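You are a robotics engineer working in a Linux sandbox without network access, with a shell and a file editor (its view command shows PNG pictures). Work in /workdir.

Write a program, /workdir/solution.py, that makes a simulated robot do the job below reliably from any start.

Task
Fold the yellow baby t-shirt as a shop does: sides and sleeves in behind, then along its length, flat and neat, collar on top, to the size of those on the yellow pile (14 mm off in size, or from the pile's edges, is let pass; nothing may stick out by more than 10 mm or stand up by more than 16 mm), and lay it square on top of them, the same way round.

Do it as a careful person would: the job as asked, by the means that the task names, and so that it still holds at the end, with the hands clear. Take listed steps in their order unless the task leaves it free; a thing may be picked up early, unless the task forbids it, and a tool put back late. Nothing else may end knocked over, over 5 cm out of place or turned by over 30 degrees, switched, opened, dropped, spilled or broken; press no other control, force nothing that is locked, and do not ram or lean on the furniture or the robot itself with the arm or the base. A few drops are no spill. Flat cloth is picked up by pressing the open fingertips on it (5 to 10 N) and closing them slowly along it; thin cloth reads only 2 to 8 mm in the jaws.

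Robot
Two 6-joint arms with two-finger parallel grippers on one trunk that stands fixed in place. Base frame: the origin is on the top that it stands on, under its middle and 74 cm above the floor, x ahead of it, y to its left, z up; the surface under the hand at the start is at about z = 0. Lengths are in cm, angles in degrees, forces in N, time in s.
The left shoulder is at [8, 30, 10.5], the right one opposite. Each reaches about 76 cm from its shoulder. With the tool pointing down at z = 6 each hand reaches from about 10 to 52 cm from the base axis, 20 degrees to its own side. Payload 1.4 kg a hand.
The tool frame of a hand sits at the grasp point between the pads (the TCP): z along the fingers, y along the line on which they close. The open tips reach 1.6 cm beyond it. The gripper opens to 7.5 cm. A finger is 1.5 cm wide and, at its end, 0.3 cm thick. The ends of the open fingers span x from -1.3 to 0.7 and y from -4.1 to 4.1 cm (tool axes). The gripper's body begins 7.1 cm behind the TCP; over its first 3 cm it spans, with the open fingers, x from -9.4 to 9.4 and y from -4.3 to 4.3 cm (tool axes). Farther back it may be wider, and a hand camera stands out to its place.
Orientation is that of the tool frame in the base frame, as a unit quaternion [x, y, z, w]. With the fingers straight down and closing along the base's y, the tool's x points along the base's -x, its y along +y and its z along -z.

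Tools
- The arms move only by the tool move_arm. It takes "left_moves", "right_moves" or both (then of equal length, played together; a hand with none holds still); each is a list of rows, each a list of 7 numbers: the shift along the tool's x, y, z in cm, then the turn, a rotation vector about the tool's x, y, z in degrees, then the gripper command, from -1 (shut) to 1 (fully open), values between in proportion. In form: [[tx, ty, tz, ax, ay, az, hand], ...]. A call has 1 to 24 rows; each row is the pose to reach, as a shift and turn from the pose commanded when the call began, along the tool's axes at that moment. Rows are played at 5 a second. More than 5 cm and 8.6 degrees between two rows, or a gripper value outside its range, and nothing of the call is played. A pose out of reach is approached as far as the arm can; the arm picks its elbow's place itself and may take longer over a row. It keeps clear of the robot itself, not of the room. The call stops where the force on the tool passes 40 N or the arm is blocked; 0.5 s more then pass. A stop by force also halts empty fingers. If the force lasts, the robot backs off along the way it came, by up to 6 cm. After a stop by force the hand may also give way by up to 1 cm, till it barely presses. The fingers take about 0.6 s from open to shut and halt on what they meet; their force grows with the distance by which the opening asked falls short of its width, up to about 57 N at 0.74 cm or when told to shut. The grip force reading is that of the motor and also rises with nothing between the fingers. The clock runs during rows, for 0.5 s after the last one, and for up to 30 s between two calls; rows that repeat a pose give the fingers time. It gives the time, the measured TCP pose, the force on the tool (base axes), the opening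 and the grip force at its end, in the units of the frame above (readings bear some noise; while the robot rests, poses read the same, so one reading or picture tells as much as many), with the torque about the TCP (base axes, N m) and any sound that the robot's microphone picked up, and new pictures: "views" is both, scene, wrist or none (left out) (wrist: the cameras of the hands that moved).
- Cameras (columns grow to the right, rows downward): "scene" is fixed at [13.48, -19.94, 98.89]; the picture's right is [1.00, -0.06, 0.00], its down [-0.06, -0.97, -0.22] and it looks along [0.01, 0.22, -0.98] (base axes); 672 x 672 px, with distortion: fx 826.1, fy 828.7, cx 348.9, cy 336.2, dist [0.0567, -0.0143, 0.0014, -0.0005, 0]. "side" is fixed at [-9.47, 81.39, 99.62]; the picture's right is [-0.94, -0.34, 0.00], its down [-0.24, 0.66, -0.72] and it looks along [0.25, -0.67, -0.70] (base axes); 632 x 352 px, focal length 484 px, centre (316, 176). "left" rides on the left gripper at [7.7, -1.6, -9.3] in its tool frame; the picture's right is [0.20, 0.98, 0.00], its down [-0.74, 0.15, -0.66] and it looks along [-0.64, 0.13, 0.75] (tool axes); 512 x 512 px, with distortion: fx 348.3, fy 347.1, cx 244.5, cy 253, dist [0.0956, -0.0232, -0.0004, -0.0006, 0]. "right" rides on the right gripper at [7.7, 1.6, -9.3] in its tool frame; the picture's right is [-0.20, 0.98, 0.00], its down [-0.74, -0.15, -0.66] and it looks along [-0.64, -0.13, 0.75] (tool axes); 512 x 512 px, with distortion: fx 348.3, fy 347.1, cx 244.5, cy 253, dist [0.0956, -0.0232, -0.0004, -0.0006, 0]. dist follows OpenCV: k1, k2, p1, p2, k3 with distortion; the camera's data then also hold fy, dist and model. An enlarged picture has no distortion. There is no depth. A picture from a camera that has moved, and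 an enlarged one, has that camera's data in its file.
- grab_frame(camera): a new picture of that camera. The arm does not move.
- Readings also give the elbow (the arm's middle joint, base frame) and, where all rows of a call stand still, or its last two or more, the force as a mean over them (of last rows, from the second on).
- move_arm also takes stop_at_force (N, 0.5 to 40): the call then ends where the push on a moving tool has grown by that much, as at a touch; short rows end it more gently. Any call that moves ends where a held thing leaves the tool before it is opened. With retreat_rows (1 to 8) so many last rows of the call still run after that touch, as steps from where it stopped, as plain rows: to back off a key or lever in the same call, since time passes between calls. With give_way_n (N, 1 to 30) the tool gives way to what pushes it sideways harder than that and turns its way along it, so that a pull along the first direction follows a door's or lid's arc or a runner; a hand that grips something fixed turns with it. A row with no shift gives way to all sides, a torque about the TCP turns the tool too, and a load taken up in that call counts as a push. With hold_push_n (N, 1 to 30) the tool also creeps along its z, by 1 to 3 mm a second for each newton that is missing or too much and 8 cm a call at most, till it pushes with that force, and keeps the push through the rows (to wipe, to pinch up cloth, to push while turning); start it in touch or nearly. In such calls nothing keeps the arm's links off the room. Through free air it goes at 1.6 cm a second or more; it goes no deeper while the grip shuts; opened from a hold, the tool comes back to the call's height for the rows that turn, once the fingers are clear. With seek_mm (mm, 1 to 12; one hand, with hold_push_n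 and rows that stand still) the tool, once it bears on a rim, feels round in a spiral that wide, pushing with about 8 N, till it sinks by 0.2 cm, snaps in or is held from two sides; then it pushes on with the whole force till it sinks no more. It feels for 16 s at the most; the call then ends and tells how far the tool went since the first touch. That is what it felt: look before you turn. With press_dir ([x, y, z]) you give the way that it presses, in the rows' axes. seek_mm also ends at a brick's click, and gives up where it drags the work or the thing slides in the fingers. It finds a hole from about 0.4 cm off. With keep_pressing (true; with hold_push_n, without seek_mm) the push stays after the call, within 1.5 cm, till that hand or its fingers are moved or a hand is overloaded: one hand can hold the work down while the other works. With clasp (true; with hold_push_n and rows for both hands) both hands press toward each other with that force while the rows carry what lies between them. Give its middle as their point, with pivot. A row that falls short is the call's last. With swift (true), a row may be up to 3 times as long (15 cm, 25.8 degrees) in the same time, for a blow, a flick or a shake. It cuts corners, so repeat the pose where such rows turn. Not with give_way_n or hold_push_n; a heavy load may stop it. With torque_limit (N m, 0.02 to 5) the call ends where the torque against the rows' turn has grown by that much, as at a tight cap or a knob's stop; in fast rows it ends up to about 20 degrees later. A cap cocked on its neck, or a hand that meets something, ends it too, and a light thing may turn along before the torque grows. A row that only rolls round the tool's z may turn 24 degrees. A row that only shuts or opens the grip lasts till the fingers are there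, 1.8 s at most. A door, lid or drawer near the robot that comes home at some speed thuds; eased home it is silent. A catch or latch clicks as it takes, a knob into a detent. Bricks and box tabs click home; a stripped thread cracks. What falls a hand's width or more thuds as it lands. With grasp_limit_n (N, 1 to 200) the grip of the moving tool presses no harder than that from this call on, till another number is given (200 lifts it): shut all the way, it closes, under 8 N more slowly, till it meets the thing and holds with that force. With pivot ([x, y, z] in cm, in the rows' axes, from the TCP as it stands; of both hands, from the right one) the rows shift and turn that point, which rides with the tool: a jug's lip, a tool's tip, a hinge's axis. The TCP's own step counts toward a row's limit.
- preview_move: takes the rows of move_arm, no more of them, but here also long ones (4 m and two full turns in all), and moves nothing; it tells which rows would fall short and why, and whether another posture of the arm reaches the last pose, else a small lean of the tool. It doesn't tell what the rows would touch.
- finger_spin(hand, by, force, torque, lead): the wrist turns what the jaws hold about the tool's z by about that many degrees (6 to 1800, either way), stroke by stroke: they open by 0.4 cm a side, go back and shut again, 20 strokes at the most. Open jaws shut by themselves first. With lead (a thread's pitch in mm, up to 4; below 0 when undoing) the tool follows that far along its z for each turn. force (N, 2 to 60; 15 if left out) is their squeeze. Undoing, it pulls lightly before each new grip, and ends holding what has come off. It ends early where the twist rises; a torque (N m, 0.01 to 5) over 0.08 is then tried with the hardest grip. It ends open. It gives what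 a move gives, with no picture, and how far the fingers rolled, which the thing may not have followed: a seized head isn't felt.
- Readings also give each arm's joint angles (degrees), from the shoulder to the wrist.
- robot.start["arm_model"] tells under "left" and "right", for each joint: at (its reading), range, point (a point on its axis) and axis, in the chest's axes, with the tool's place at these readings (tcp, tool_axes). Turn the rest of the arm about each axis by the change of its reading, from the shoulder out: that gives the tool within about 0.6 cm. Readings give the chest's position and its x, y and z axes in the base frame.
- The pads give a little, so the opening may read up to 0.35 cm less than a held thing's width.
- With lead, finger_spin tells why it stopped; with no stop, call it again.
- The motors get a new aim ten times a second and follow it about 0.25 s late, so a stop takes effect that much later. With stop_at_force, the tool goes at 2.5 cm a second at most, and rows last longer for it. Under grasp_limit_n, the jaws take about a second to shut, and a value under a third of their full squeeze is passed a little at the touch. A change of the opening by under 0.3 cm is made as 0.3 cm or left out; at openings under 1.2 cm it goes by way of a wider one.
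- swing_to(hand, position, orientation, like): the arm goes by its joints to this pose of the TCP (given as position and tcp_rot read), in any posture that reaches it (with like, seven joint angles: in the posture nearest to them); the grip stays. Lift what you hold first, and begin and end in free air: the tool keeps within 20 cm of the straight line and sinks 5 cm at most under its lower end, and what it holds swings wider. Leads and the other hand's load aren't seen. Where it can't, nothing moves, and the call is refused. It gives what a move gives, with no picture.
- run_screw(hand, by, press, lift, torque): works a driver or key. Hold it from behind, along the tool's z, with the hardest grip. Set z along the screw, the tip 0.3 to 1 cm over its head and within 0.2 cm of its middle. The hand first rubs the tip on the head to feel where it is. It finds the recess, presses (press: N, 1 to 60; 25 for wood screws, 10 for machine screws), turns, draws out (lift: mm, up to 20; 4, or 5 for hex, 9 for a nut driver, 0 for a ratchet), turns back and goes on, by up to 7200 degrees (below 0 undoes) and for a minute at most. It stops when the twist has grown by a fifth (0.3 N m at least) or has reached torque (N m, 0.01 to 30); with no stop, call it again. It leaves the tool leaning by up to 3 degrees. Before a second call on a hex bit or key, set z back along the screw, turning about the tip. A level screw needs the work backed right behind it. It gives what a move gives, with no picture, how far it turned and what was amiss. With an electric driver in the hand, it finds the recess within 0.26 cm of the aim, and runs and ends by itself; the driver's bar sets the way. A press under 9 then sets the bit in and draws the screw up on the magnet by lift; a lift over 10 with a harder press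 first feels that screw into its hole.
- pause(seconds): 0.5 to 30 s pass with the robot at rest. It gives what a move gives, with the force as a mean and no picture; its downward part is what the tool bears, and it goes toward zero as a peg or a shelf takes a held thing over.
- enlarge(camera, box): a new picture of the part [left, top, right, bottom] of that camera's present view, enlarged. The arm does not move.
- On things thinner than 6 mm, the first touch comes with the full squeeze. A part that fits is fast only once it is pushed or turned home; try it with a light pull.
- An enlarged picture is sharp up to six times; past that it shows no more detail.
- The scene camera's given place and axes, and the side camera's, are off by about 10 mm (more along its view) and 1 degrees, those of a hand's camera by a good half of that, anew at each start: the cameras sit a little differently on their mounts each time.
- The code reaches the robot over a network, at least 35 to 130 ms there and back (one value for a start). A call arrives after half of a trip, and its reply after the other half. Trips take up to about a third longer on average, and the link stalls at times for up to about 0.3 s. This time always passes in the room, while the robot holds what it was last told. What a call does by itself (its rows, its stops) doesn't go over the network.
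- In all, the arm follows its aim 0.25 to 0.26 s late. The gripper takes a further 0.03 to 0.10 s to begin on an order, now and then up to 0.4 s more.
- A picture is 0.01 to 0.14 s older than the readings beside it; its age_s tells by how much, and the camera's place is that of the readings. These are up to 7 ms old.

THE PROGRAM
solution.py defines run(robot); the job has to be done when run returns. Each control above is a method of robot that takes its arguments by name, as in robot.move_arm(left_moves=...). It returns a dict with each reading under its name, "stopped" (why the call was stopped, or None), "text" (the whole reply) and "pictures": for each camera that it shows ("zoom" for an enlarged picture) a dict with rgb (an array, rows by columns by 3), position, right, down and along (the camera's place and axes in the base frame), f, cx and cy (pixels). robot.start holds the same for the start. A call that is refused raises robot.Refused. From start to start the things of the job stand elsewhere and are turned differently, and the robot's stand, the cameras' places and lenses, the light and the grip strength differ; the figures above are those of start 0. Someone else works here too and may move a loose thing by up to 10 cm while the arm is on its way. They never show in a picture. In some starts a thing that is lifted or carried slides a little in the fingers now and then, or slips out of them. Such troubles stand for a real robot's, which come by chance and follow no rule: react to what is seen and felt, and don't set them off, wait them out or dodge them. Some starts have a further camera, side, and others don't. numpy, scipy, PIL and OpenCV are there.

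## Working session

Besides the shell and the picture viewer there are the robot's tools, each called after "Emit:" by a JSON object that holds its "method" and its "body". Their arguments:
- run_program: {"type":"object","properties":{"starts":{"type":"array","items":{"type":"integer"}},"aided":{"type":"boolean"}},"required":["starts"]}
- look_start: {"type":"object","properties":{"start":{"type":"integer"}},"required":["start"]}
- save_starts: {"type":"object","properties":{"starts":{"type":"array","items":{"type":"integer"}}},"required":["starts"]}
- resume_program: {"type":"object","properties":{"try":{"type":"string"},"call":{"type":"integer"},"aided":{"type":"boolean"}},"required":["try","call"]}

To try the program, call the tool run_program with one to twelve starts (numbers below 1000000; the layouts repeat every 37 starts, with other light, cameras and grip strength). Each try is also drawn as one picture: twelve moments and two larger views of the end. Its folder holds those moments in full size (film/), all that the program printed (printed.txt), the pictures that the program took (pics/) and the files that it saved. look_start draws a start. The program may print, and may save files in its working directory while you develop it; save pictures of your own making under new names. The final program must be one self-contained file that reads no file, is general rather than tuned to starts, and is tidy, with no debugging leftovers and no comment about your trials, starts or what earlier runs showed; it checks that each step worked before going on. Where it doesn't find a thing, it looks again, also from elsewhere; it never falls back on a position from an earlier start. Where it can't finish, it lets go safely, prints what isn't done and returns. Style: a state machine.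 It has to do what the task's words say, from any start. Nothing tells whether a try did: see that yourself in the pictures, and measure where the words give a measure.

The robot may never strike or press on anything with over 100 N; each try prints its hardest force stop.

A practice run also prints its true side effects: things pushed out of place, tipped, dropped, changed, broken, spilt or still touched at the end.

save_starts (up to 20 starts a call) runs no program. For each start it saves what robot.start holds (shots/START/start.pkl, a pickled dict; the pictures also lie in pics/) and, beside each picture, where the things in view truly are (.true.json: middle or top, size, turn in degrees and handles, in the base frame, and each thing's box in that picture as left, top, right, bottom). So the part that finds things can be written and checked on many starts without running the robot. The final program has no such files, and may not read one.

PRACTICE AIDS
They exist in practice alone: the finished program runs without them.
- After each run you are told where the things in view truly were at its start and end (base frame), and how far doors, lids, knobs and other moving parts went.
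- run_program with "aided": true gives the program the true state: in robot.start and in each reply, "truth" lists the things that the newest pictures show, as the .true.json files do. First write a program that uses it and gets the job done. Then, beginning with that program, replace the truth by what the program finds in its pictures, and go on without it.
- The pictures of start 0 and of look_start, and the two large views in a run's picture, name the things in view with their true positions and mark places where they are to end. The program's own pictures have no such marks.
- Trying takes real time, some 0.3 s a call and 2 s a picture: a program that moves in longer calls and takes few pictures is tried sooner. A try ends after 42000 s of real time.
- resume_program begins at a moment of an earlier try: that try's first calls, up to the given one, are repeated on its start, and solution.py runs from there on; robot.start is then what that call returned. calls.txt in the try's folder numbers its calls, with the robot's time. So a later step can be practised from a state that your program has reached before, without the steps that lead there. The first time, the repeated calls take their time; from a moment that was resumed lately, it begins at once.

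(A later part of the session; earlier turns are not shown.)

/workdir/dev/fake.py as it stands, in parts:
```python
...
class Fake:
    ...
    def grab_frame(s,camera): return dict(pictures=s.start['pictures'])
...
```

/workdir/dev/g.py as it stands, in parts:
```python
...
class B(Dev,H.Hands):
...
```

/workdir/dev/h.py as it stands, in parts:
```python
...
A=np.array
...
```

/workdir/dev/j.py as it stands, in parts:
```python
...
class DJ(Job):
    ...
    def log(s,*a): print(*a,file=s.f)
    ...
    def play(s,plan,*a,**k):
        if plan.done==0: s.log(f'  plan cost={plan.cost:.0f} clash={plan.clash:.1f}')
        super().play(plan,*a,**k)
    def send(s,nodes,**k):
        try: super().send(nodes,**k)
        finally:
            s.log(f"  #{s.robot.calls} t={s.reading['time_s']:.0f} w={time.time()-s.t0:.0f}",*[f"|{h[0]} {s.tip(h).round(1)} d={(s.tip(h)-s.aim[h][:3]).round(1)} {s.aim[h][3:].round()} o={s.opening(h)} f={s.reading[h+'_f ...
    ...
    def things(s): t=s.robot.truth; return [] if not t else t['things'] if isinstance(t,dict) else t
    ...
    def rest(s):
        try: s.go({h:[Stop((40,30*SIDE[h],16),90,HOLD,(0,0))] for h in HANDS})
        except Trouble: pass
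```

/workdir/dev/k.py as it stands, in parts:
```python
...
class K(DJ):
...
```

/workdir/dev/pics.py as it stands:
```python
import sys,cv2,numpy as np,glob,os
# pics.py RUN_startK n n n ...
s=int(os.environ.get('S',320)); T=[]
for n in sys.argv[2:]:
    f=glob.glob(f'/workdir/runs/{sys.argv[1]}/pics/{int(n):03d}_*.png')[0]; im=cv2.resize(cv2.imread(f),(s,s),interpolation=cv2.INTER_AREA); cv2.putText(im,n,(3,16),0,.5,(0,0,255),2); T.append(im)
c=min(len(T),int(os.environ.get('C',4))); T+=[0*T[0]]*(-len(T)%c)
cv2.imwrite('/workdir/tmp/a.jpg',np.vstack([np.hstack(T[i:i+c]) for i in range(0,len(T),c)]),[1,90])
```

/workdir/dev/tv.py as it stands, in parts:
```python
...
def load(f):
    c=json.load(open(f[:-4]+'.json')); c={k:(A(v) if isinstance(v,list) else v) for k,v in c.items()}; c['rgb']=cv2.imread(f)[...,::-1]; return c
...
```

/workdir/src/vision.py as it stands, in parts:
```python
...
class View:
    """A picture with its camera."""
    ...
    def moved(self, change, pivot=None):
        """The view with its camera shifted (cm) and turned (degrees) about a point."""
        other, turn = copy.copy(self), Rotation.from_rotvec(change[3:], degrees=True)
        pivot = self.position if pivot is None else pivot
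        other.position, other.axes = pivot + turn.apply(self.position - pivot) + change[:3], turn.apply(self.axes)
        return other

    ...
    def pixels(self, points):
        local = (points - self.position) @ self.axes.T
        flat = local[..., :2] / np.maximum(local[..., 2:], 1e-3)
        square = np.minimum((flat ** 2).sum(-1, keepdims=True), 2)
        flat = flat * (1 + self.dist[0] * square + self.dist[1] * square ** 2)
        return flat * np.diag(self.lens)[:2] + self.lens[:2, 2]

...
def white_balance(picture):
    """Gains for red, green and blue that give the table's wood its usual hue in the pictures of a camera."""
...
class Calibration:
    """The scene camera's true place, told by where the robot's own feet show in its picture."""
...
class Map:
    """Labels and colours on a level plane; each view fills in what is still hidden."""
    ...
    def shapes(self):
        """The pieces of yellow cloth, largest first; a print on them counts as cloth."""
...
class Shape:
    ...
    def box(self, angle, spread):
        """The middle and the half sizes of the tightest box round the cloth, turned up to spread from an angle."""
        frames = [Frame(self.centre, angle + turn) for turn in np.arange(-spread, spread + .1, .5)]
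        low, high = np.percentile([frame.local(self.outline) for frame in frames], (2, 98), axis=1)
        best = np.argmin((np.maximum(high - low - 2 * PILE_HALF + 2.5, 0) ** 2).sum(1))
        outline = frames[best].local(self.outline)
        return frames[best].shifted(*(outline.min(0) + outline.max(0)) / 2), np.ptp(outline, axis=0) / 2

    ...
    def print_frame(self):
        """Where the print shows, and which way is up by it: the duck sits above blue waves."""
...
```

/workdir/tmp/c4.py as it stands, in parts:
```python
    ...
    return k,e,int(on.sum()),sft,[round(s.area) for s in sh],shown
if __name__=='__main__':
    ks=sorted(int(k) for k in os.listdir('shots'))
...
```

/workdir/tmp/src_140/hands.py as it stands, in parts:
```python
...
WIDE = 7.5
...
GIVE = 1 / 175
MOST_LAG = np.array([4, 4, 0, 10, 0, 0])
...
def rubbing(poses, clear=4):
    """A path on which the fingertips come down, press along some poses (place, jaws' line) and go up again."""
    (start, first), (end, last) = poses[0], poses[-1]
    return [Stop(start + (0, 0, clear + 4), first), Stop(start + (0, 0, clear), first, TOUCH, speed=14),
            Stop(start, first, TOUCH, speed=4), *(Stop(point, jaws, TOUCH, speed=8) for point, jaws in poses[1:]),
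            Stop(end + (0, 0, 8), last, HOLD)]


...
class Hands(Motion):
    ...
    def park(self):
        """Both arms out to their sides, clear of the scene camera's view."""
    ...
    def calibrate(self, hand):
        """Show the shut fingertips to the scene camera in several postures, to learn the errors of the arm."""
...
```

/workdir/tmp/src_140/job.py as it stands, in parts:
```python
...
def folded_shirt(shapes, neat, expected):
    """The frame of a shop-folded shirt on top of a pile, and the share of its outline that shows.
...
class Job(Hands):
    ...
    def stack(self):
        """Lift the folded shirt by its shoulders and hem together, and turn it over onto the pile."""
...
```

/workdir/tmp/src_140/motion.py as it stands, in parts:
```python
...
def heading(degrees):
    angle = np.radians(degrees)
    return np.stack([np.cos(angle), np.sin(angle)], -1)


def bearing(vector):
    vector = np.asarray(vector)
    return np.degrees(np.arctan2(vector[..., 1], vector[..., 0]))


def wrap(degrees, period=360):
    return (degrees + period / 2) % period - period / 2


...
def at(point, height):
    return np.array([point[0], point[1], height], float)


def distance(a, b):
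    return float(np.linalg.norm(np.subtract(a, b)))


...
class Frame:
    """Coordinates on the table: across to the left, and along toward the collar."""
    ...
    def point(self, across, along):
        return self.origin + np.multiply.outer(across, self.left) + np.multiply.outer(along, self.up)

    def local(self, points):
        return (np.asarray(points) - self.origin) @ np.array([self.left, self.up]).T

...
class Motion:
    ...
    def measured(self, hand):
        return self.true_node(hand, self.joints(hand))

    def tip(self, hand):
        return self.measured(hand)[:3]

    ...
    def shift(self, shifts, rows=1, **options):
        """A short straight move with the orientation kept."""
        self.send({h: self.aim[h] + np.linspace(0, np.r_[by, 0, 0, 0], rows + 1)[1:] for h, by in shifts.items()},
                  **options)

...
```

View /workdir/runs/140_start2003/film.png

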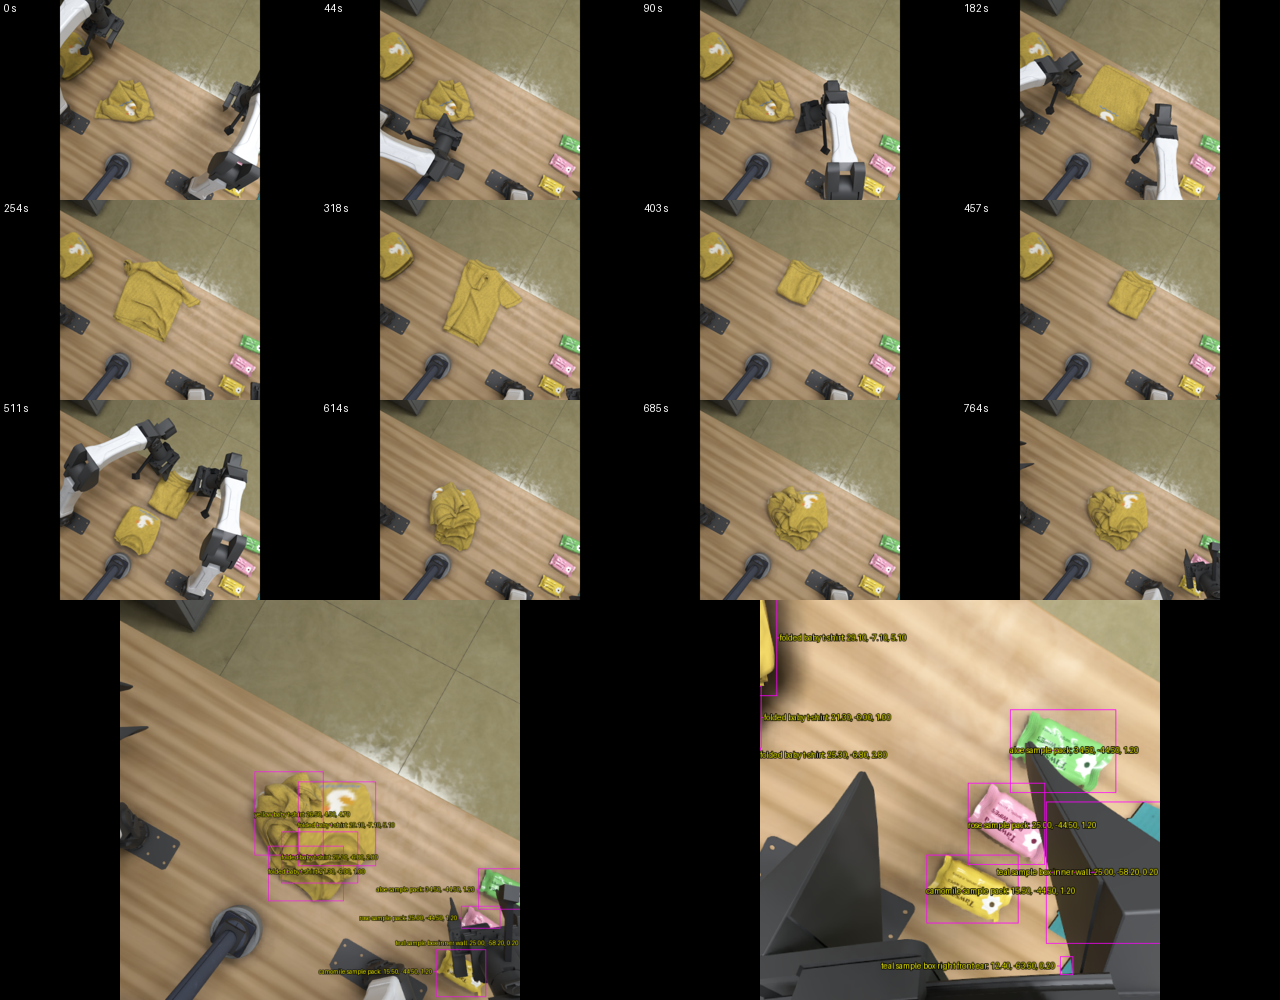

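```bash
cd /workdir; for k in 2000 2003 2010 2016; do ls -l --time-style=+%H:%M runs/140_start$k/pics/*.png | awk '{print $6, $7}' | sed 's/runs.*\///' | awk 'NR%12==1{printf "%s %s | ",$1,$2} END{print $0}'; done; sed -n 200,250p runs/140_start2003/calls.txt | tr '\n' ';'; S=400 C=3 python3 dev/pics.py 140_start2003 217 228 247 249 256 258; grep -n "def drag" -A48 src/hands.py; uptime; ps aux --sort=-%cpu | head -5 | cut -c1-150
```

```text
00:00 000_left.png | 00:00 020_scene.png | 00:00 047_scene.png | 00:00 081_right.png | 00:00 119_scene.png | 00:00 172_scene.png | 00:00 266_scene.png | 00:00 311_right.png
00:00 000_left.png | 00:00 020_scene.png | 00:00 047_scene.png | 00:00 078_right.png | 00:00 121_scene.png | 00:00 154_scene.png | 00:00 213_right.png | 00:00 273_scene.png | 00:00 287_right.png | 00:00 303_right.png | 00:00 311_right.png
00:00 000_left.png | 00:00 020_scene.png | 00:00 053_scene.png | 00:00 088_scene.png | 00:00 134_left.png | 00:00 170_scene.png | 00:00 220_right.png | 00:00 250_left.png | 00:00 282_right.png | 00:00 311_scene.png | 00:00 349_scene.png | 00:00 398_right.png | 00:00 466_right.png
00:00 000_left.png | 00:00 020_scene.png | 00:00 047_scene.png | 00:00 076_scene.png | 00:00 117_right.png | 00:00 156_scene.png | 00:00 201_scene.png | 00:00 265_scene.png | 00:00 270_left.png
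200 525.9 s move_arm;201 527.5 s move_arm;202 529.5 s move_arm;203 535.7 s move_arm;204 536.9 s move_arm;205 536.9 s grab_frame;206 542.3 s move_arm;207 543.7 s move_arm;208 545.0 s move_arm;209 546.4 s move_arm;210 547.6 s move_arm;211 548.8 s move_arm;212 550.1 s move_arm;213 551.3 s move_arm;214 552.5 s move_arm;215 553.8 s move_arm;216 554.8 s move_arm;217 556.0 s move_arm;218 562.6 s move_arm;219 568.0 s move_arm;220 573.3 s move_arm;221 575.3 s move_arm;222 579.8 s move_arm;223 583.8 s move_arm;224 588.5 s move_arm;225 588.6 s grab_frame;226 600.9 s move_arm;227 606.3 s move_arm;228 608.3 s move_arm;229 609.7 s move_arm;230 611.3 s move_arm;231 613.7 s move_arm;232 613.8 s grab_frame;233 620.0 s move_arm;234 621.0 s move_arm;235 623.0 s move_arm;236 627.8 s move_arm;237 630.4 s move_arm;238 632.9 s move_arm;239 634.4 s move_arm;240 638.5 s move_arm;241 638.5 s grab_frame;242 644.4 s move_arm;243 645.8 s move_arm;244 651.2 s move_arm;245 654.4 s move_arm;246 655.8 s move_arm;247 657.0 s move_arm;248 661.0 s move_arm;249 661.0 s grab_frame;250 661.3 s grab_frame;244:    def drag(self, way, height, turn=0, press=0, jaws=None):
245-        """Press open fingertips on something and draw it along, with the hand and jaws' line that suit best.
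246-
247-        The hand is sent to a height, and deeper by as much as its arm gives under a further press (N).
248-        """
249-        plans, shares = [], shares_along(way)
250-        for hand in (h for h in HANDS if distance(self.arm[h].base, way[0]) < 55):
251-            tips = [at(point, height - GIVE * press * distance(point, self.arm[hand].base)) for point in way]
252-            line = self.arm[hand].radial(np.mean(way, 0)) - turn / 2 if jaws is None else jaws
253-            for stray in (90, 45, 0, -45):
254-                plan = self.plan({hand: rubbing(list(zip(tips, line + stray + turn * shares)), 4 + height - tips[0][2])})
255-                plans.append((plan.cost + (jaws is not None) * abs(stray) / 5, plan))
256-        if not plans:
257-            raise Trouble("something lies out of reach")
258-        _, plan = min(plans, key=lambda choice: choice[0])
259-        self.play(plan, -2, opening=WIDE)
260-        self.catch_up(*plan.nodes)
261-
262-    def catch_up(self, hand):
263-        """Send a dragging hand on by as much as it trails; then ease the pull, so that it lifts off without a jerk."""
264-        goal = self.aim[hand]
265-        for _ in range(3):
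266-            missing = np.clip(wrap(goal - self.measured(hand)), -MOST_LAG, MOST_LAG)
267-            if np.linalg.norm(missing[:2]) > .8:
268-                self.send({hand: self.aim[hand] + np.linspace(0, missing, 4)[1:]})
269-        slack = wrap(self.measured(hand) - self.aim[hand]) * (MOST_LAG > 0)
270-        self.send({hand: self.aim[hand] + np.linspace(0, slack, 5)[1:]})
271-        self.go({hand: [Stop(self.aim[hand][:3] + (0, 0, rise), self.aim[hand][3] + 90, firm, self.aim[hand][4:], 12)
272-                        for rise, firm in ((4, TOUCH), (9, HOLD))]})
273-
274-    def turn_spread(self, shape, middle, turn):
275-        """Press both hands on spread-out cloth, far apart, and turn it while drawing its middle to a place."""
276-        paths = {}
277-        for hand in HANDS:
278-            way = 90 * SIDE[hand] - turn / 2
279-            radius = np.clip(distance(shape.edge(shape.centre, heading(way)), shape.centre) - 3, 7, 11.5)
280-            jaws = self.arm[hand].radial(middle) + 90 - turn / 2
281-            paths[hand] = rubbing([(at(shape.centre + share * (middle - shape.centre) + radius * heading(way + share * turn), -.3),
282-                                    jaws + share * turn) for share in np.linspace(0, 1, 5)])
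283-        self.go(paths, opening=5)
284-
285-    def pressing(self, frame, spots, floor):
286-        """A plan for one hand that comes down at each of some places in a frame, or as near as the pole lets it."""
287-        points = frame.point(*np.transpose(spots))
288-        points[:, 0] = np.maximum(points[:, 0], 12)
289-        hand = min(HANDS, key=lambda h: abs(distance(self.arm[h].base, points.mean(0)) - 30))
290-        path = [Stop(at(points[0], floor + 8), frame.angle + 90)]
291-        for point in points:
292-            path += [Stop(at(point, floor + height), frame.angle + 90, TOUCH, speed=speed)
 22:37:22 up 15:35,  0 users,  load average: 0.09, 0.05, 0.05
USER       PID %CPU %MEM    VSZ   RSS TTY      STAT START   TIME COMMAND
root         1  0.3  0.3  66488 13964 ?        S<Ll 07:02   3:33 /process_api --firecracker-init --addr 0.0.0.0:2024 --max-ws-buffer-size 32768 --bloc
root     11345  0.3  0.0      0     0 ?        I    19:28   0:34 [kdamond.0]
root     13648  0.0  0.0      0     0 ?        I    21:24   0:00 [kworker/1:1-events]
```

View /workdir/tmp/a.jpg

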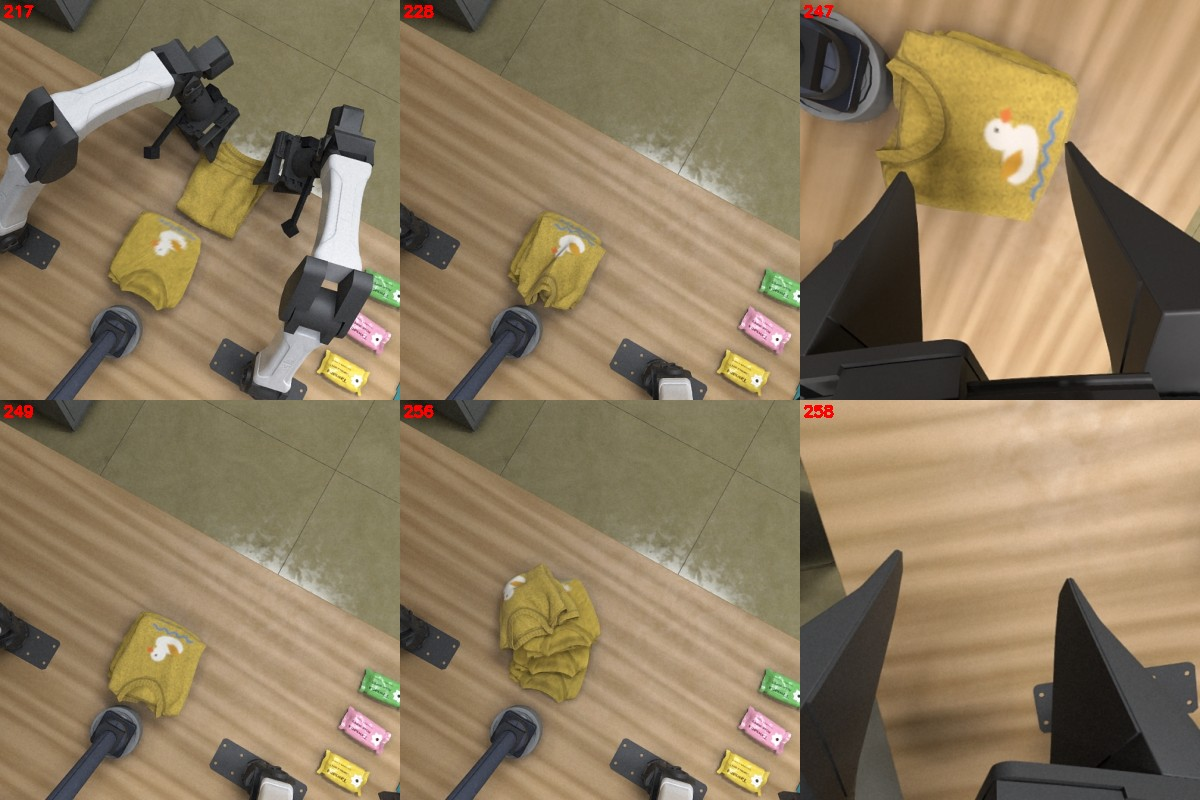

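```bash
cd /workdir; python3 - <<'E'
import glob,re,collections
R=collections.defaultdict(list)
for f in glob.glob('runs/1[0-3]*_start*/log.txt'):
    m=re.findall(r't=(\d+) w=(\d+)',open(f).read())
    if m and int(m[0][0])<20: R[int(f.split('/')[1].split('_')[0])].append(tuple(map(int,m[-1])))
for k in sorted(R):
    if k>100: print(k,len(R[k]),sorted(R[k])[::max(1,len(R[k])//4)])
E
cat tmp/d27.py; grep -n "def rubbing" -A10 src/hands.py; sed -n 1,20p src/hands.py; cat runs/139_start75/log.txt | cut -c1-170 | head -40
```

```text
103 1 [(86, 69)]
106 4 [(128, 138), (133, 139), (138, 138), (139, 141)]
107 6 [(31, 31), (31, 33), (32, 31), (32, 32), (32, 33), (61, 62)]
108 6 [(13, 12), (13, 12), (13, 12), (13, 12), (13, 13), (13, 13)]
109 6 [(92, 87), (92, 87), (93, 87), (93, 87), (93, 91), (94, 87)]
113 8 [(326, 945), (372, 1240), (582, 1768), (615, 1954)]
114 8 [(112, 94), (116, 112), (118, 112), (119, 113)]
115 8 [(632, 2211), (673, 2227), (710, 2325), (752, 2495)]
116 8 [(328, 1688), (553, 4773), (603, 5176), (1005, 5602)]
117 12 [(98, 140), (517, 3290), (630, 4699), (991, 6572)]
118 12 [(544, 2701), (628, 2849), (1018, 5069), (1201, 4626)]
120 6 [(666, 2401), (678, 2525), (680, 2284), (909, 3017), (945, 2904), (1007, 3406)]
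130 6 [(594, 2914), (640, 2924), (906, 4752), (1480, 7642), (1487, 9414), (1497, 9500)]
131 12 [(201, 244), (583, 5452), (618, 5708), (738, 5456)]
from ld import *
exec(open('/workdir/tmp/d21.py').read().split('for name')[0])
R=[(22,-26,1),(23,-32,23),(24,-22,330),(25,-27,16),(24,-22,29),(24,-18,341),(27,-27,339),(26,-34,28),(31,-31,332),(20,-30,0),(30,-31,38)]
L=[(24,52,196),(34,40,215),(29,42,154),(19,54,185),(16,50,180),(29,27,148),(34,40,174),(25,26,165),(23,45,149)]
for name,homes in (('131_start75/put_back_206',L),('120_start16/put_back_233',R))[int(sys.argv[1]):][:1]:
  for h in homes:
    b=load(name); b.find_pile=b.park; b.home=Frame(h[:2],h[2]); b.pile=b.stations()[1]
    P=[]; op=b.play
    def play(p,*a,**k): P.append(p); op(p,*a,**k)
    b.play=play
    try: b.put_back(); b.park()
    except Trouble as e: print('T',e)
    p=max(P,key=lambda p:len(p.marks)); (hand,n),=p.nodes.items(); n=n[p.marks[2]:p.marks[-2]+1]
    print(*h,':',hand,f'{max(p.cost for p in P):.0f} {max(p.clash for p in P):.1f}',n[0].round(),n[-1].round(),abs(n[:,4:]).max())
64:def rubbing(poses, clear=4):
65-    """A path on which the fingertips come down, press along some poses (place, jaws' line) and go up again."""
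66-    (start, first), (end, last) = poses[0], poses[-1]
67-    return [Stop(start + (0, 0, clear + 4), first), Stop(start + (0, 0, clear), first, TOUCH, speed=14),
68-            Stop(start, first, TOUCH, speed=4), *(Stop(point, jaws, TOUCH, speed=8) for point, jaws in poses[1:]),
69-            Stop(end + (0, 0, 8), last, HOLD)]
70-
71-
72-def side_scoops(shape, frame, along, depth, lean, skew, least=EMPTY, turn=0):
73-    """Scoops on both side edges, their fingers turned by skew away from the collar, and both alike by turn."""
74-    axes = frame.shifted(0, 0, turn)
from vision import *

# ---------------------------------------------------------------- handling cloth

EMPTY = .1
HOVER = 2.2
WIDE = 7.5
SCOOP_LEAN, FLIP_SKEW = 34, 17
CAMERA, SIGHT = np.array([7.7, -1.6, -9.3]), np.array([-.46, .09, .88])
PARK, CLEAR = np.array([15, 50, 14]), np.array([38, 14, 22])
SHOWING_PLACES = np.array([[38, 13, 11], [34, -3, 11], [19, 6, 11]])
# An arm gives this many cm for each newton that it presses with and each cm that it reaches out.
GIVE = 1 / 175
MOST_LAG = np.array([4, 4, 0, 10, 0, 0])
DIAMOND = np.array([[1, 0, 0], [0, 1, 0], [-1, 0, 0], [0, -1, 0]])


class Grip:
    """Where a hand takes the cloth: a point on its edge, the way into it, how deep, and the fingers' lean that way."""

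STATE put_back call 206
PILE [16.1 -1.1] 177
  plan cost=2 clash=-1.2
  #210 t=542 w=159 |l [26.8 52.4  6.8] d=[-0.9 -2.6  2.8] [20.  0.  0.] o=7.45 f=13.1
  #211 t=544 w=174 |l [27.  55.   6.9] d=[-1.6 -2.7  2.8] [19.  0.  0.] o=7.45 f=14.4
  #212 t=545 w=192 |l [27.  54.8  6.7] d=[ 0.  -0.2  2.7] [20.  0.  0.] o=7.47 f=15.0
  plan cost=0 clash=-2.4
  #213 t=547 w=211 |l [27.  55.1 12.8] d=[ 0.   0.1 -0.3] [20.  0.  8.] o=7.5 f=1.6
  plan cost=0 clash=-3.4
  #214 t=549 w=213 |l [15.  50.3 14. ] d=[ 0.   0.3 -0. ] [66.  1. 10.] o=7.5 f=1.9
  plan cost=0 clash=-2.0
  #215 t=553 w=217 |l [21.5 52.1 19.6] d=[ 0.   0.1 -0.1] [178.  28.   4.] o=7.5 f=1.1
OVER [23. 52.] [24.  51.6 32.2]
REL after pile [22.6, 52.8] 206 | mid 1.1,-1.0 n 0.1,7.7 c -6.0,-8.3 7.9,-7.9 -6.4,6.7 8.0,6.5 z 9.3 | low -0.5,0.2 0.2,0.9
```

```bash
cd /workdir; python3 - <<'E'
import sys,json; sys.path.insert(0,'/workdir/src')
from job import *
def pic(p):
    d=json.load(open(p+'.json')); d['rgb']=cv2.imread(p+'.png')[...,::-1]; return d
R='/workdir/runs/140_start2003/pics/'
c=Calibration(pic(R+'249_scene')); T=[]
for n,h in((211,5.6),(249,7.6),(256,5)):
    v=View(pic(R+f'{n}_scene'),c.gains).moved(c.change)
    G=np.stack(np.meshgrid(np.arange(45,0,-.08),np.arange(20,-15,-.08),indexing='ij'),-1)
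    im=cv2.remap(v.rgb,v.pixels(np.dstack([G,np.full(G.shape[:2],h)])).astype(np.float32),None,cv2.INTER_CUBIC)
    for x in range(5,45,5):
        for y in range(-10,20,5): cv2.circle(im,(int((20-y)/.08),int((45-x)/.08)),2,(255,0,0) if x%10==0 and y%10==0 else (0,0,255),-1)
    T.append(im); f,s=folded_shirt(Map([v],h).shapes(),n==211,None); print(n,f and (f.origin,f.angle),s,v.position)
cv2.imwrite('tmp/a.jpg',np.hstack(T)[...,::-1])
E
```

```text
211 (array([16.43922652, -0.17339581]), 181.8607269692938) 1.0 [23.19093256 -8.4786837  98.12682015]
249 (array([16.25381821, -0.46572204]), 180.2441896071876) 1.0 [23.19093256 -8.4786837  98.12682015]
256 None 0 [23.19093256 -8.4786837  98.12682015]
```

View /workdir/tmp/a.jpg

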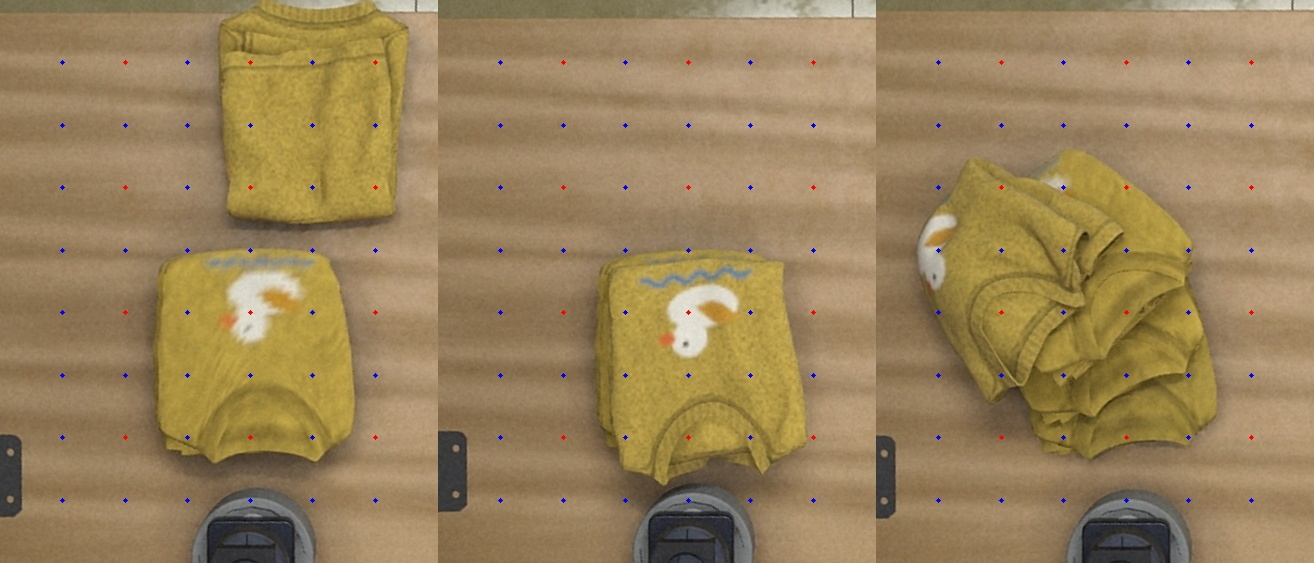

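```bash
cd /workdir; cat dev/k.py | head -40; cat tmp/stub.py; grep -n "def play" -A26 src/motion.py; python3 - <<'E'
import cv2,glob,numpy as np
T=[]
for k in (2000,2010,2016):
    P=sorted(glob.glob(f'/workdir/runs/140_start{k}/pics/*.png')); W=[p for p in P if 'scene' not in p]; S=[p for p in P if 'scene' in p]
    print(k,[p.split('/')[-1] for p in P[-9:]])
    T.append(np.hstack([cv2.resize(cv2.imread(p),(330,330),interpolation=cv2.INTER_AREA) for p in W[-3:]+S[-1:]]))
cv2.imwrite('/workdir/tmp/a.jpg',np.vstack(T),[1,90])
E
```

```text
"""flip study"""
from j import *
class Done(Exception): pass
class K(DJ):
    def snap(s,hands,half=14):
        c=np.mean([s.tip(h) for h in hands],0)
        s.n+=1; s.picture(f'p{s.n:02d}',s.scene(),Frame(c[:2],0),13,c[2])
        if s.stop_at is not None and s.last.done>=s.last.marks[s.stop_at]: raise Done
    stop_at=None
    def wr(s,hands=HANDS):
        for h in hands:
            v=View(s.robot.grab_frame(camera=h)['pictures'][h]); m=np.clip(v.pixels(s.tip(h)).astype(int),150,362)
            s.n+=1; cv2.imwrite(f'p{s.n:02d}.jpg',v.rgb[m[1]-150:m[1]+150,m[0]-150:m[0]+150,::-1])
    def tr(s,tag='',side=None):
        s.robot.grab_frame(camera='scene'); T=s.things()
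        s.log('TR',tag,*[f"{x['centre']}{x.get('yaw','')}" for x in sorted(T,key=lambda x:-x['centre'][2]) if 't-shirt' in x['name']])
        if side is not None: s.n+=1; s.side(f'p{s.n:02d}',side,20)
    def rel(s,tag=''):
        T={}
        for cam in ('side','scene','right','left'):
            try: s.robot.grab_frame(camera=cam)
            except Exception: continue
            T.update({(x['name'][:6],x['name'][0]=='f' and round(x['centre'][2])):x for x in s.things() if 't-shirt' in x['name']})
            if ('folded',5) in T and ('yellow',False) in T: break
        else: return s.log('REL',tag,'?',list(T))
        P,x=T['folded',5],T['yellow',False]; F=Frame(P['centre'][:2],P['yaw']+90); f=lambda p:','.join(f'{v:.1f}' for v in F.local(p[:2]))
        C=sorted(x['corners'],key=lambda c:tuple(np.sign(F.local(c[:2]))[::-1]))
        s.log('REL',tag,'pile',P['centre'][:2],round(F.angle),'| mid',f(x['centre']),'n',f(x['neck']),'c',*map(f,C),'z',x['top_z'],'| low',*[f(T[k]['centre']) for k in (('folded',3),('folded',1)) if k in T])
        return F
import sys; sys.path.insert(0,'/workdir/dev')
from j import *
def run(robot):
    b=DJ(robot)
    try: b.drive(limit=100); b.save(f'end_{b.robot.calls}')
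    except Exception: b.log(traceback.format_exc()); print('CRASH')
    b.rest()
402:    def play(self, plan, upto=-1, **options):
403-        """Go on along a plan up to one of its stops."""
404-        if not plan.feasible:
405-            raise Trouble("no clear path for the arms")
406-        first, last = plan.done, plan.marks[upto]
407-        nodes = {h: np.vstack([self.aim[h], n[first + 1:last + 1]]) for h, n in plan.nodes.items()}
408-        for n in nodes.values():
409-            n[0, 3] = n[1, 3] + wrap(n[0, 3] - n[1, 3])
410-        rows = np.full(last - first, 1e-3)
411-        for n in nodes.values():
412-            shifts = np.linalg.norm(np.diff(n[:, :3], axis=0), axis=1)
413-            rows = np.maximum.reduce([rows, shifts * 5 / plan.speeds[first:last], turn_between(n[:-1], n[1:]) / 7.5])
414-        clock = np.r_[0, np.cumsum(rows)]
415-        ends = clock[[0] + [m - first for m in plan.marks if first < m <= last]]
416-        times = np.concatenate([np.linspace(a, b, int(np.ceil(b - a)) + 1)[1:] for a, b in zip(ends, ends[1:])])
417-        plan.done = last
418-        self.send({h: np.array([np.interp(times, clock, c) for c in n.T]).T for h, n in nodes.items()}, **options)
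419-
420-    def go(self, paths, **options):
421-        self.play(self.plan(paths), **options)
422-
423-    def shift(self, shifts, rows=1, **options):
424-        """A short straight move with the orientation kept."""
425-        self.send({h: self.aim[h] + np.linspace(0, np.r_[by, 0, 0, 0], rows + 1)[1:] for h, by in shifts.items()},
426-                  **options)
427-
428-    def send(self, nodes, opening=None, over=1, views="none", **options):
2000 ['202_scene.png', '212_scene.png', '231_right.png', '252_right.png', '254_scene.png', '266_scene.png', '272_right.png', '291_right.png', '311_right.png']
2010 ['398_right.png', '402_scene.png', '411_scene.png', '429_right.png', '431_scene.png', '441_scene.png', '442_right.png', '448_right.png', '466_right.png']
2016 ['221_scene.png', '222_scene.png', '223_right.png', '226_scene.png', '235_scene.png', '254_right.png', '256_scene.png', '265_scene.png', '270_left.png']
```

View /workdir/tmp/a.jpg

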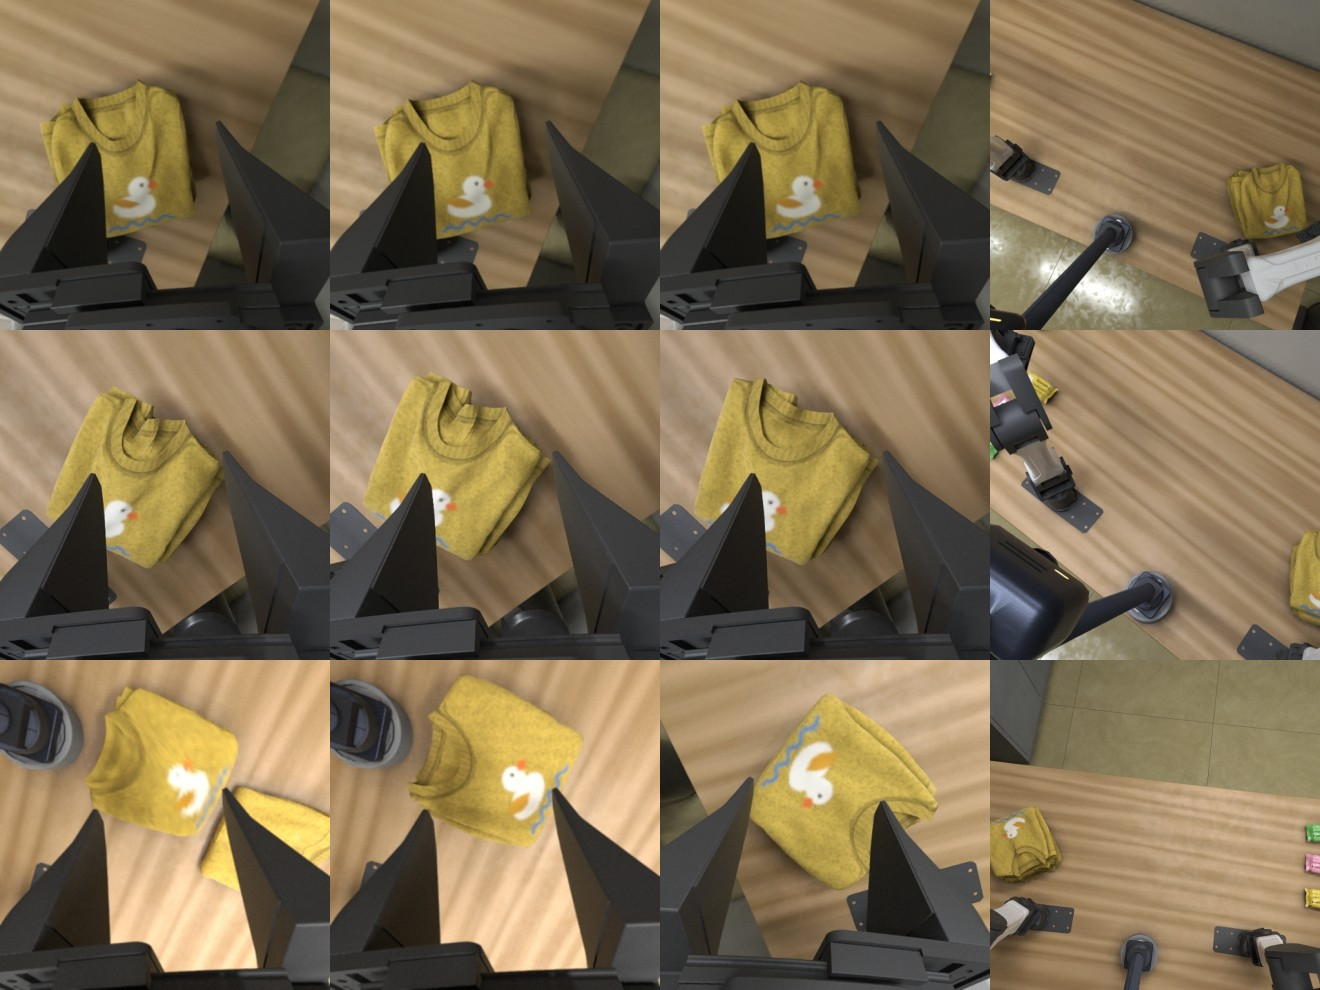

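```bash
cd /workdir; cat > dev/rect.py <<'E'
# rect.py RUN_startK n n ... | RUN_startK ...  : rectified views of the pile's top, collar up (default: from the empty pile's view on)
import sys,json,glob,os; sys.path.insert(0,'/workdir/src')
from job import *
def pic(p):
    d=json.load(open(p[:-4]+'.json')); d['rgb']=cv2.imread(p)[...,::-1]; return d
def rect(p,h=7.2,s=int(os.environ.get('S',240))):
    cam=p[:-4].split('_')[-1]; v=View(pic(p),white_balance(pic(os.path.dirname(p)+f'/000_{cam}.png')))
    S=Map([v],h).shapes()
    if not S: return np.zeros((s,s,3),np.uint8)
    sh=min(S,key=lambda x:distance(x.centre,v.position[:2])); d=sh.print_frame()
    a=bearing(sh.centre-d.origin) if d else 0
    f,half=sh.box(a,25); g=np.linspace(11,-11,s); A,B=np.meshgrid(g,g)
    P=f.point(A.ravel(),B.ravel()); im=cv2.remap(v.rgb,v.pixels(np.c_[P,np.full(len(P),h)]).reshape(s,s,2).astype(np.float32),None,cv2.INTER_CUBIC)[...,::-1].copy()
    c=lambda x:int((11-x)/22*s); cv2.rectangle(im,(c(8.15),c(8.9)),(c(-8.15),c(-8.9)),(255,0,0),1)
    cv2.putText(im,f"{p.split('start')[1].split('/')[0]}:{os.path.basename(p)[:3]} {2*half[0]:.1f}x{2*half[1]:.1f}",(2,12),0,.4,(0,0,255),1); return im
if __name__=='__main__':
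    T=[]
    for a in sys.argv[1:]:
        if 'start' in a: run=a
        else: T.append(rect(glob.glob(f'/workdir/runs/{run}/pics/{int(a):03d}_*.png')[0]))
    c=min(len(T),int(os.environ.get('C',5))); T+=[0*T[0]]*(-len(T)%c)
    cv2.imwrite('/workdir/tmp/a.jpg',np.vstack([np.hstack(T[i:i+c]) for i in range(0,len(T),c)]),[1,90])
E
python3 dev/rect.py 140_start2000 231 252 272 311 140_start2016 254 140_start2010 429 442 448 466 140_start2016 270
cat > solution.py <<'E'
import sys; sys.path.insert(0,'/workdir/dev')
from k import *
def run(robot):
    b=K(robot)
    try:
        P=max((x for x in b.things() if x['name'].startswith('folded')),key=lambda x:x['centre'][2])
        F=Frame(P['centre'][:2],P['yaw']+90); hand='left' if F.origin[1]>0 else 'right'
        b.calibrate(hand); b.park()
        def shirts():
            for cam in (hand,'scene'):
                b.robot.grab_frame(camera=cam); T=sorted((x for x in b.things() if x['name'].startswith('folded')),key=lambda x:-x['centre'][2])
                if len(T)==3: break
            return T
        for d,way in ((0,180),(0,0),(1.5,180),(0,0),(0,90),(0,-90),(3,180),(0,0),(4.7,120),(0,-60),(4.7,180)):
            p=F.point(0,-d); q=p+6*heading(F.angle+way)
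            tips=[at(x,5.3-GIVE*14*distance(x,b.arm[hand].base)) for x in (p,q)]
            plan=b.plan({hand:rubbing([(t,F.angle+90) for t in tips],9.3-tips[0][2])})
            b.play(plan,2,opening=WIDE); t0=F.local(b.tip(hand)[:2]); f0=np.array(b.reading[hand+'_force'])
            b.play(plan,-2); f=np.array(b.reading[hand+'_force']); T=shirts(); G=Frame(T[0]['centre'][:2],T[0]['yaw']+90)
            b.log('EXP',d,way,'tip0',t0.round(1),'tip',G.local(b.tip(hand)[:2]).round(1),b.measured(hand)[[2,4,5]].round(1),'f',np.round([f[:2]@heading(F.angle+way),f[2],f0[2]],1),'moved',F.local(G.origin).round(1),round(wrap(G.angle-F.angle)),[x['centre'][2] for x in T],[G.local(x['centre'][:2]).round(1).tolist() for x in T[1:]])
            slack=wrap(b.measured(hand)-b.aim[hand])*(MOST_LAG>0); b.send({hand:b.aim[hand]+np.linspace(0,slack,5)[1:]}); b.shift({hand:(0,0,9)},4)
            T=shirts(); F=Frame(T[0]['centre'][:2],T[0]['yaw']+90)
    except Exception: b.log(traceback.format_exc()); print('CRASH')
    b.rest()
E
grep -n "def things" -A4 dev/j.py
```

```text
37:    def things(s): t=s.robot.truth; return [] if not t else t['things'] if isinstance(t,dict) else t
38-    top=None
39-    def find_pile(s):
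40-        super().find_pile(); P=[x for x in s.things() if x['name'].startswith('folded')]; s.top=next((Frame(x['centre'][:2],x['yaw']+90) for x in P if x['centre'][2]>4),None); s.log('PILE',s.pile.origin.round(1),round(s.pile.angle%360),*[(x['centre'],x['yaw']+90) for x in P if x['centre'][2]>4])
41-    def find_shirt(s,*a,**k):
```

View /workdir/tmp/a.jpg

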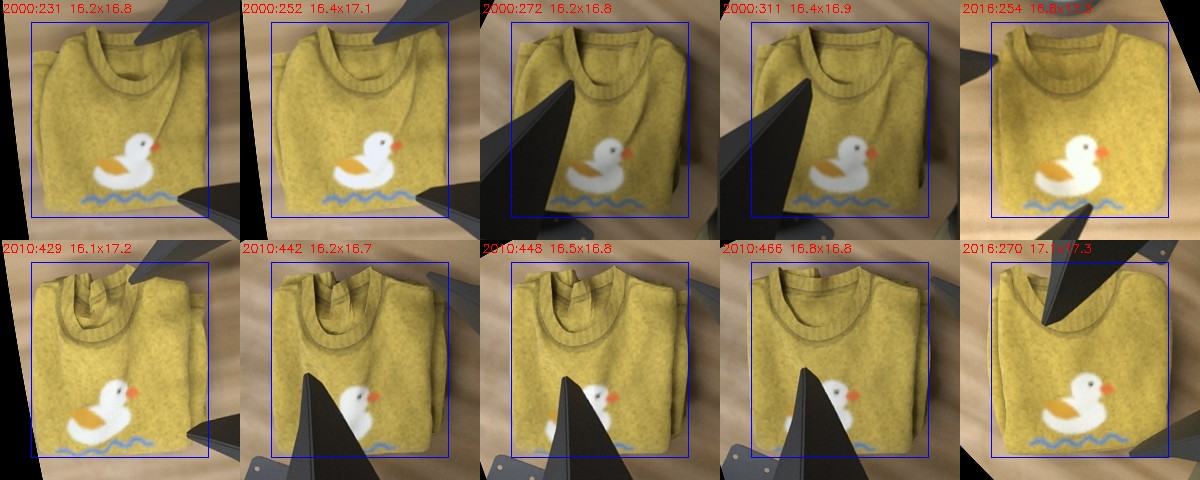

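Emit:
{"method": "run_program", "body": {"starts": [2003,2016,2010], "aided": true}}

```text
start 2003: the program ran to its end; ended at 134 s after 94 calls; force stops 0; side effects: none; picture: runs/141_start2003/film.png
truly, at the start (base frame, cm): yellow baby t-shirt middle [23.8, 10.9, 1.7], its own corners (two of the hem, then the upper outer ends) [[21.7, 7.1, 0.2], [25.4, 9.1, 0.2], [18.3, 19.4, 0.2], [31.4, 10.5, 1.2]], the middle of its top edge [24.3, 2.1, 0.3], 35% lying open; folded baby t-shirt middle [29.3, 41.5, 5.0], turned 64.0 degrees; folded baby t-shirt middle [29.5, 42.7, 3.0], turned 65.0 degrees; aloe sample pack middle [34.5, -44.5, 1.2], turned 94.0 degrees; folded baby t-shirt middle [28.8, 42.2, 1.0], turned 62.0 degrees; rose sample pack middle [25.0, -44.5, 1.2], turned 85.0 degrees; camomile sample pack middle [15.5, -44.5, 1.2], turned 92.0 degrees; teal sample box inner wall middle [25.0, -58.2, 0.2], turned to -0.0 degrees (shut 90.0, open 0.0); teal sample box wall top middle [25.0, -60.9, 0.2], turned to -0.0 degrees (shut 90.0, open 0.0)
truly, at the end (base frame, cm): yellow baby t-shirt middle [23.8, 10.9, 1.7], its own corners (two of the hem, then the upper outer ends) [[21.7, 7.1, 0.2], [25.4, 9.1, 0.2], [18.3, 19.4, 0.2], [31.4, 10.5, 1.2]], the middle of its top edge [24.3, 2.1, 0.3], 35% lying open; folded baby t-shirt middle [29.1, 43.9, 5.0], turned 64.0 degrees; aloe sample pack middle [34.5, -44.5, 1.2], turned 94.0 degrees; folded baby t-shirt middle [29.3, 45.3, 3.0], turned 65.0 degrees; folded baby t-shirt middle [28.6, 44.8, 1.0], turned 62.0 degrees; rose sample pack middle [25.0, -44.5, 1.2], turned 85.0 degrees; teal sample box inner wall middle [25.0, -58.2, 0.2], turned to -0.0 degrees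 (shut 90.0, open 0.0); teal sample box wall top middle [25.0, -60.9, 0.2], turned to -0.0 degrees (shut 90.0, open 0.0)
truly, parts that move: teal sample box inner wall turns from 90 (shut) to 0 (open) degrees: -0 at the start, -0 to -0 on the way, -0 at the end; teal sample box wall top turns from 90 (shut) to 0 (open) degrees: -0 at the start, -0 to -0 on the way, -0 at the end

start 2016: the program ran to its end; ended at 133 s after 94 calls; force stops 0; side effects: none; picture: runs/141_start2016/film.png
truly, at the start (base frame, cm): yellow baby t-shirt middle [27.8, 6.1, 1.7], its own corners (two of the hem, then the upper outer ends) [[26.2, 2.1, 0.2], [29.5, 4.4, 0.2], [21.4, 13.8, 0.2], [35.4, 6.5, 1.2]], the middle of its top edge [29.3, -2.6, 0.3], 35% lying open; folded baby t-shirt middle [25.7, 36.3, 5.0], turned 113.0 degrees; folded baby t-shirt middle [25.2, 36.6, 3.0], turned 114.0 degrees; folded baby t-shirt middle [25.0, 35.6, 1.0], turned 112.0 degrees; aloe sample pack middle [39.5, -49.5, 1.2], turned 94.0 degrees; rose sample pack middle [30.0, -49.5, 1.2], turned 85.0 degrees; camomile sample pack middle [20.5, -49.5, 1.2], turned 92.0 degrees
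truly, at the end (base frame, cm): yellow baby t-shirt middle [27.8, 6.1, 1.7], its own corners (two of the hem, then the upper outer ends) [[26.2, 2.1, 0.2], [29.5, 4.4, 0.2], [21.4, 13.8, 0.2], [35.4, 6.5, 1.2]], the middle of its top edge [29.3, -2.6, 0.3], 35% lying open; folded baby t-shirt middle [22.9, 32.8, 5.0], turned 130.0 degrees; folded baby t-shirt middle [22.6, 33.4, 3.0], turned 131.0 degrees; folded baby t-shirt middle [22.5, 32.5, 1.0], turned 128.0 degrees; aloe sample pack middle [39.5, -49.5, 1.2], turned 94.0 degrees

start 2010: the program ran to its end; ended at 77 s after 44 calls; force stops 0; side effects: none; picture: runs/141_start2010/film.png
truly, at the start (base frame, cm): yellow baby t-shirt middle [15.9, 3.9, 1.7], its own corners (two of the hem, then the upper outer ends) [[18.6, 7.3, 0.2], [14.7, 6.0, 0.2], [19.8, -5.4, 0.2], [8.5, 5.7, 1.2]], the middle of its top edge [17.0, 12.6, 0.3], 34% lying open; folded baby t-shirt middle [24.6, -26.9, 5.0], turned -74.0 degrees; folded baby t-shirt middle [25.0, -27.0, 3.0], turned -72.0 degrees; folded baby t-shirt middle [25.4, -26.3, 1.0], turned -75.0 degrees; camomile sample pack middle [24.5, 54.5, 1.2], turned -88.0 degrees; rose sample pack middle [15.0, 54.5, 1.2], turned -95.0 degrees; aloe sample pack middle [5.5, 54.5, 1.2], turned -86.0 degrees
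truly, at the end (base frame, cm): yellow baby t-shirt middle [15.9, 3.9, 1.7], its own corners (two of the hem, then the upper outer ends) [[18.6, 7.3, 0.2], [14.7, 6.0, 0.2], [19.8, -5.4, 0.2], [8.5, 5.7, 1.2]], the middle of its top edge [17.0, 12.6, 0.3], 34% lying open; folded baby t-shirt middle [20.1, -28.2, 5.0], turned -87.0 degrees; folded baby t-shirt middle [20.6, -28.7, 3.0], turned -86.0 degrees; folded baby t-shirt middle [21.1, -28.2, 1.0], turned -89.0 degrees; rose sample pack middle [15.0, 54.5, 1.2], turned -95.0 degrees
truly, parts that move: teal sample box inner wall turns from 90 (shut) to 0 (open) degrees: -0 at the start, -0 to -0 on the way, -0 at the end; teal sample box wall top turns from 90 (shut) to 0 (open) degrees: -0 at the start, -0 to -0 on the way, -0 at the end; teal sample box front wall turns from 90 (shut) to 0 (open) degrees: -0 at the start, -0 to -0 on the way, -0 at the end; teal sample box right front ear turns from 90 (shut) to 0 (open) degrees: -0 at the start, -0 to -0 on the way, -0 at the end; teal sample box right side turns from 90 (shut) to 0 (open) degrees: 0 at the start, 0 to 0 on the way, 0 at the end
CRASH
```

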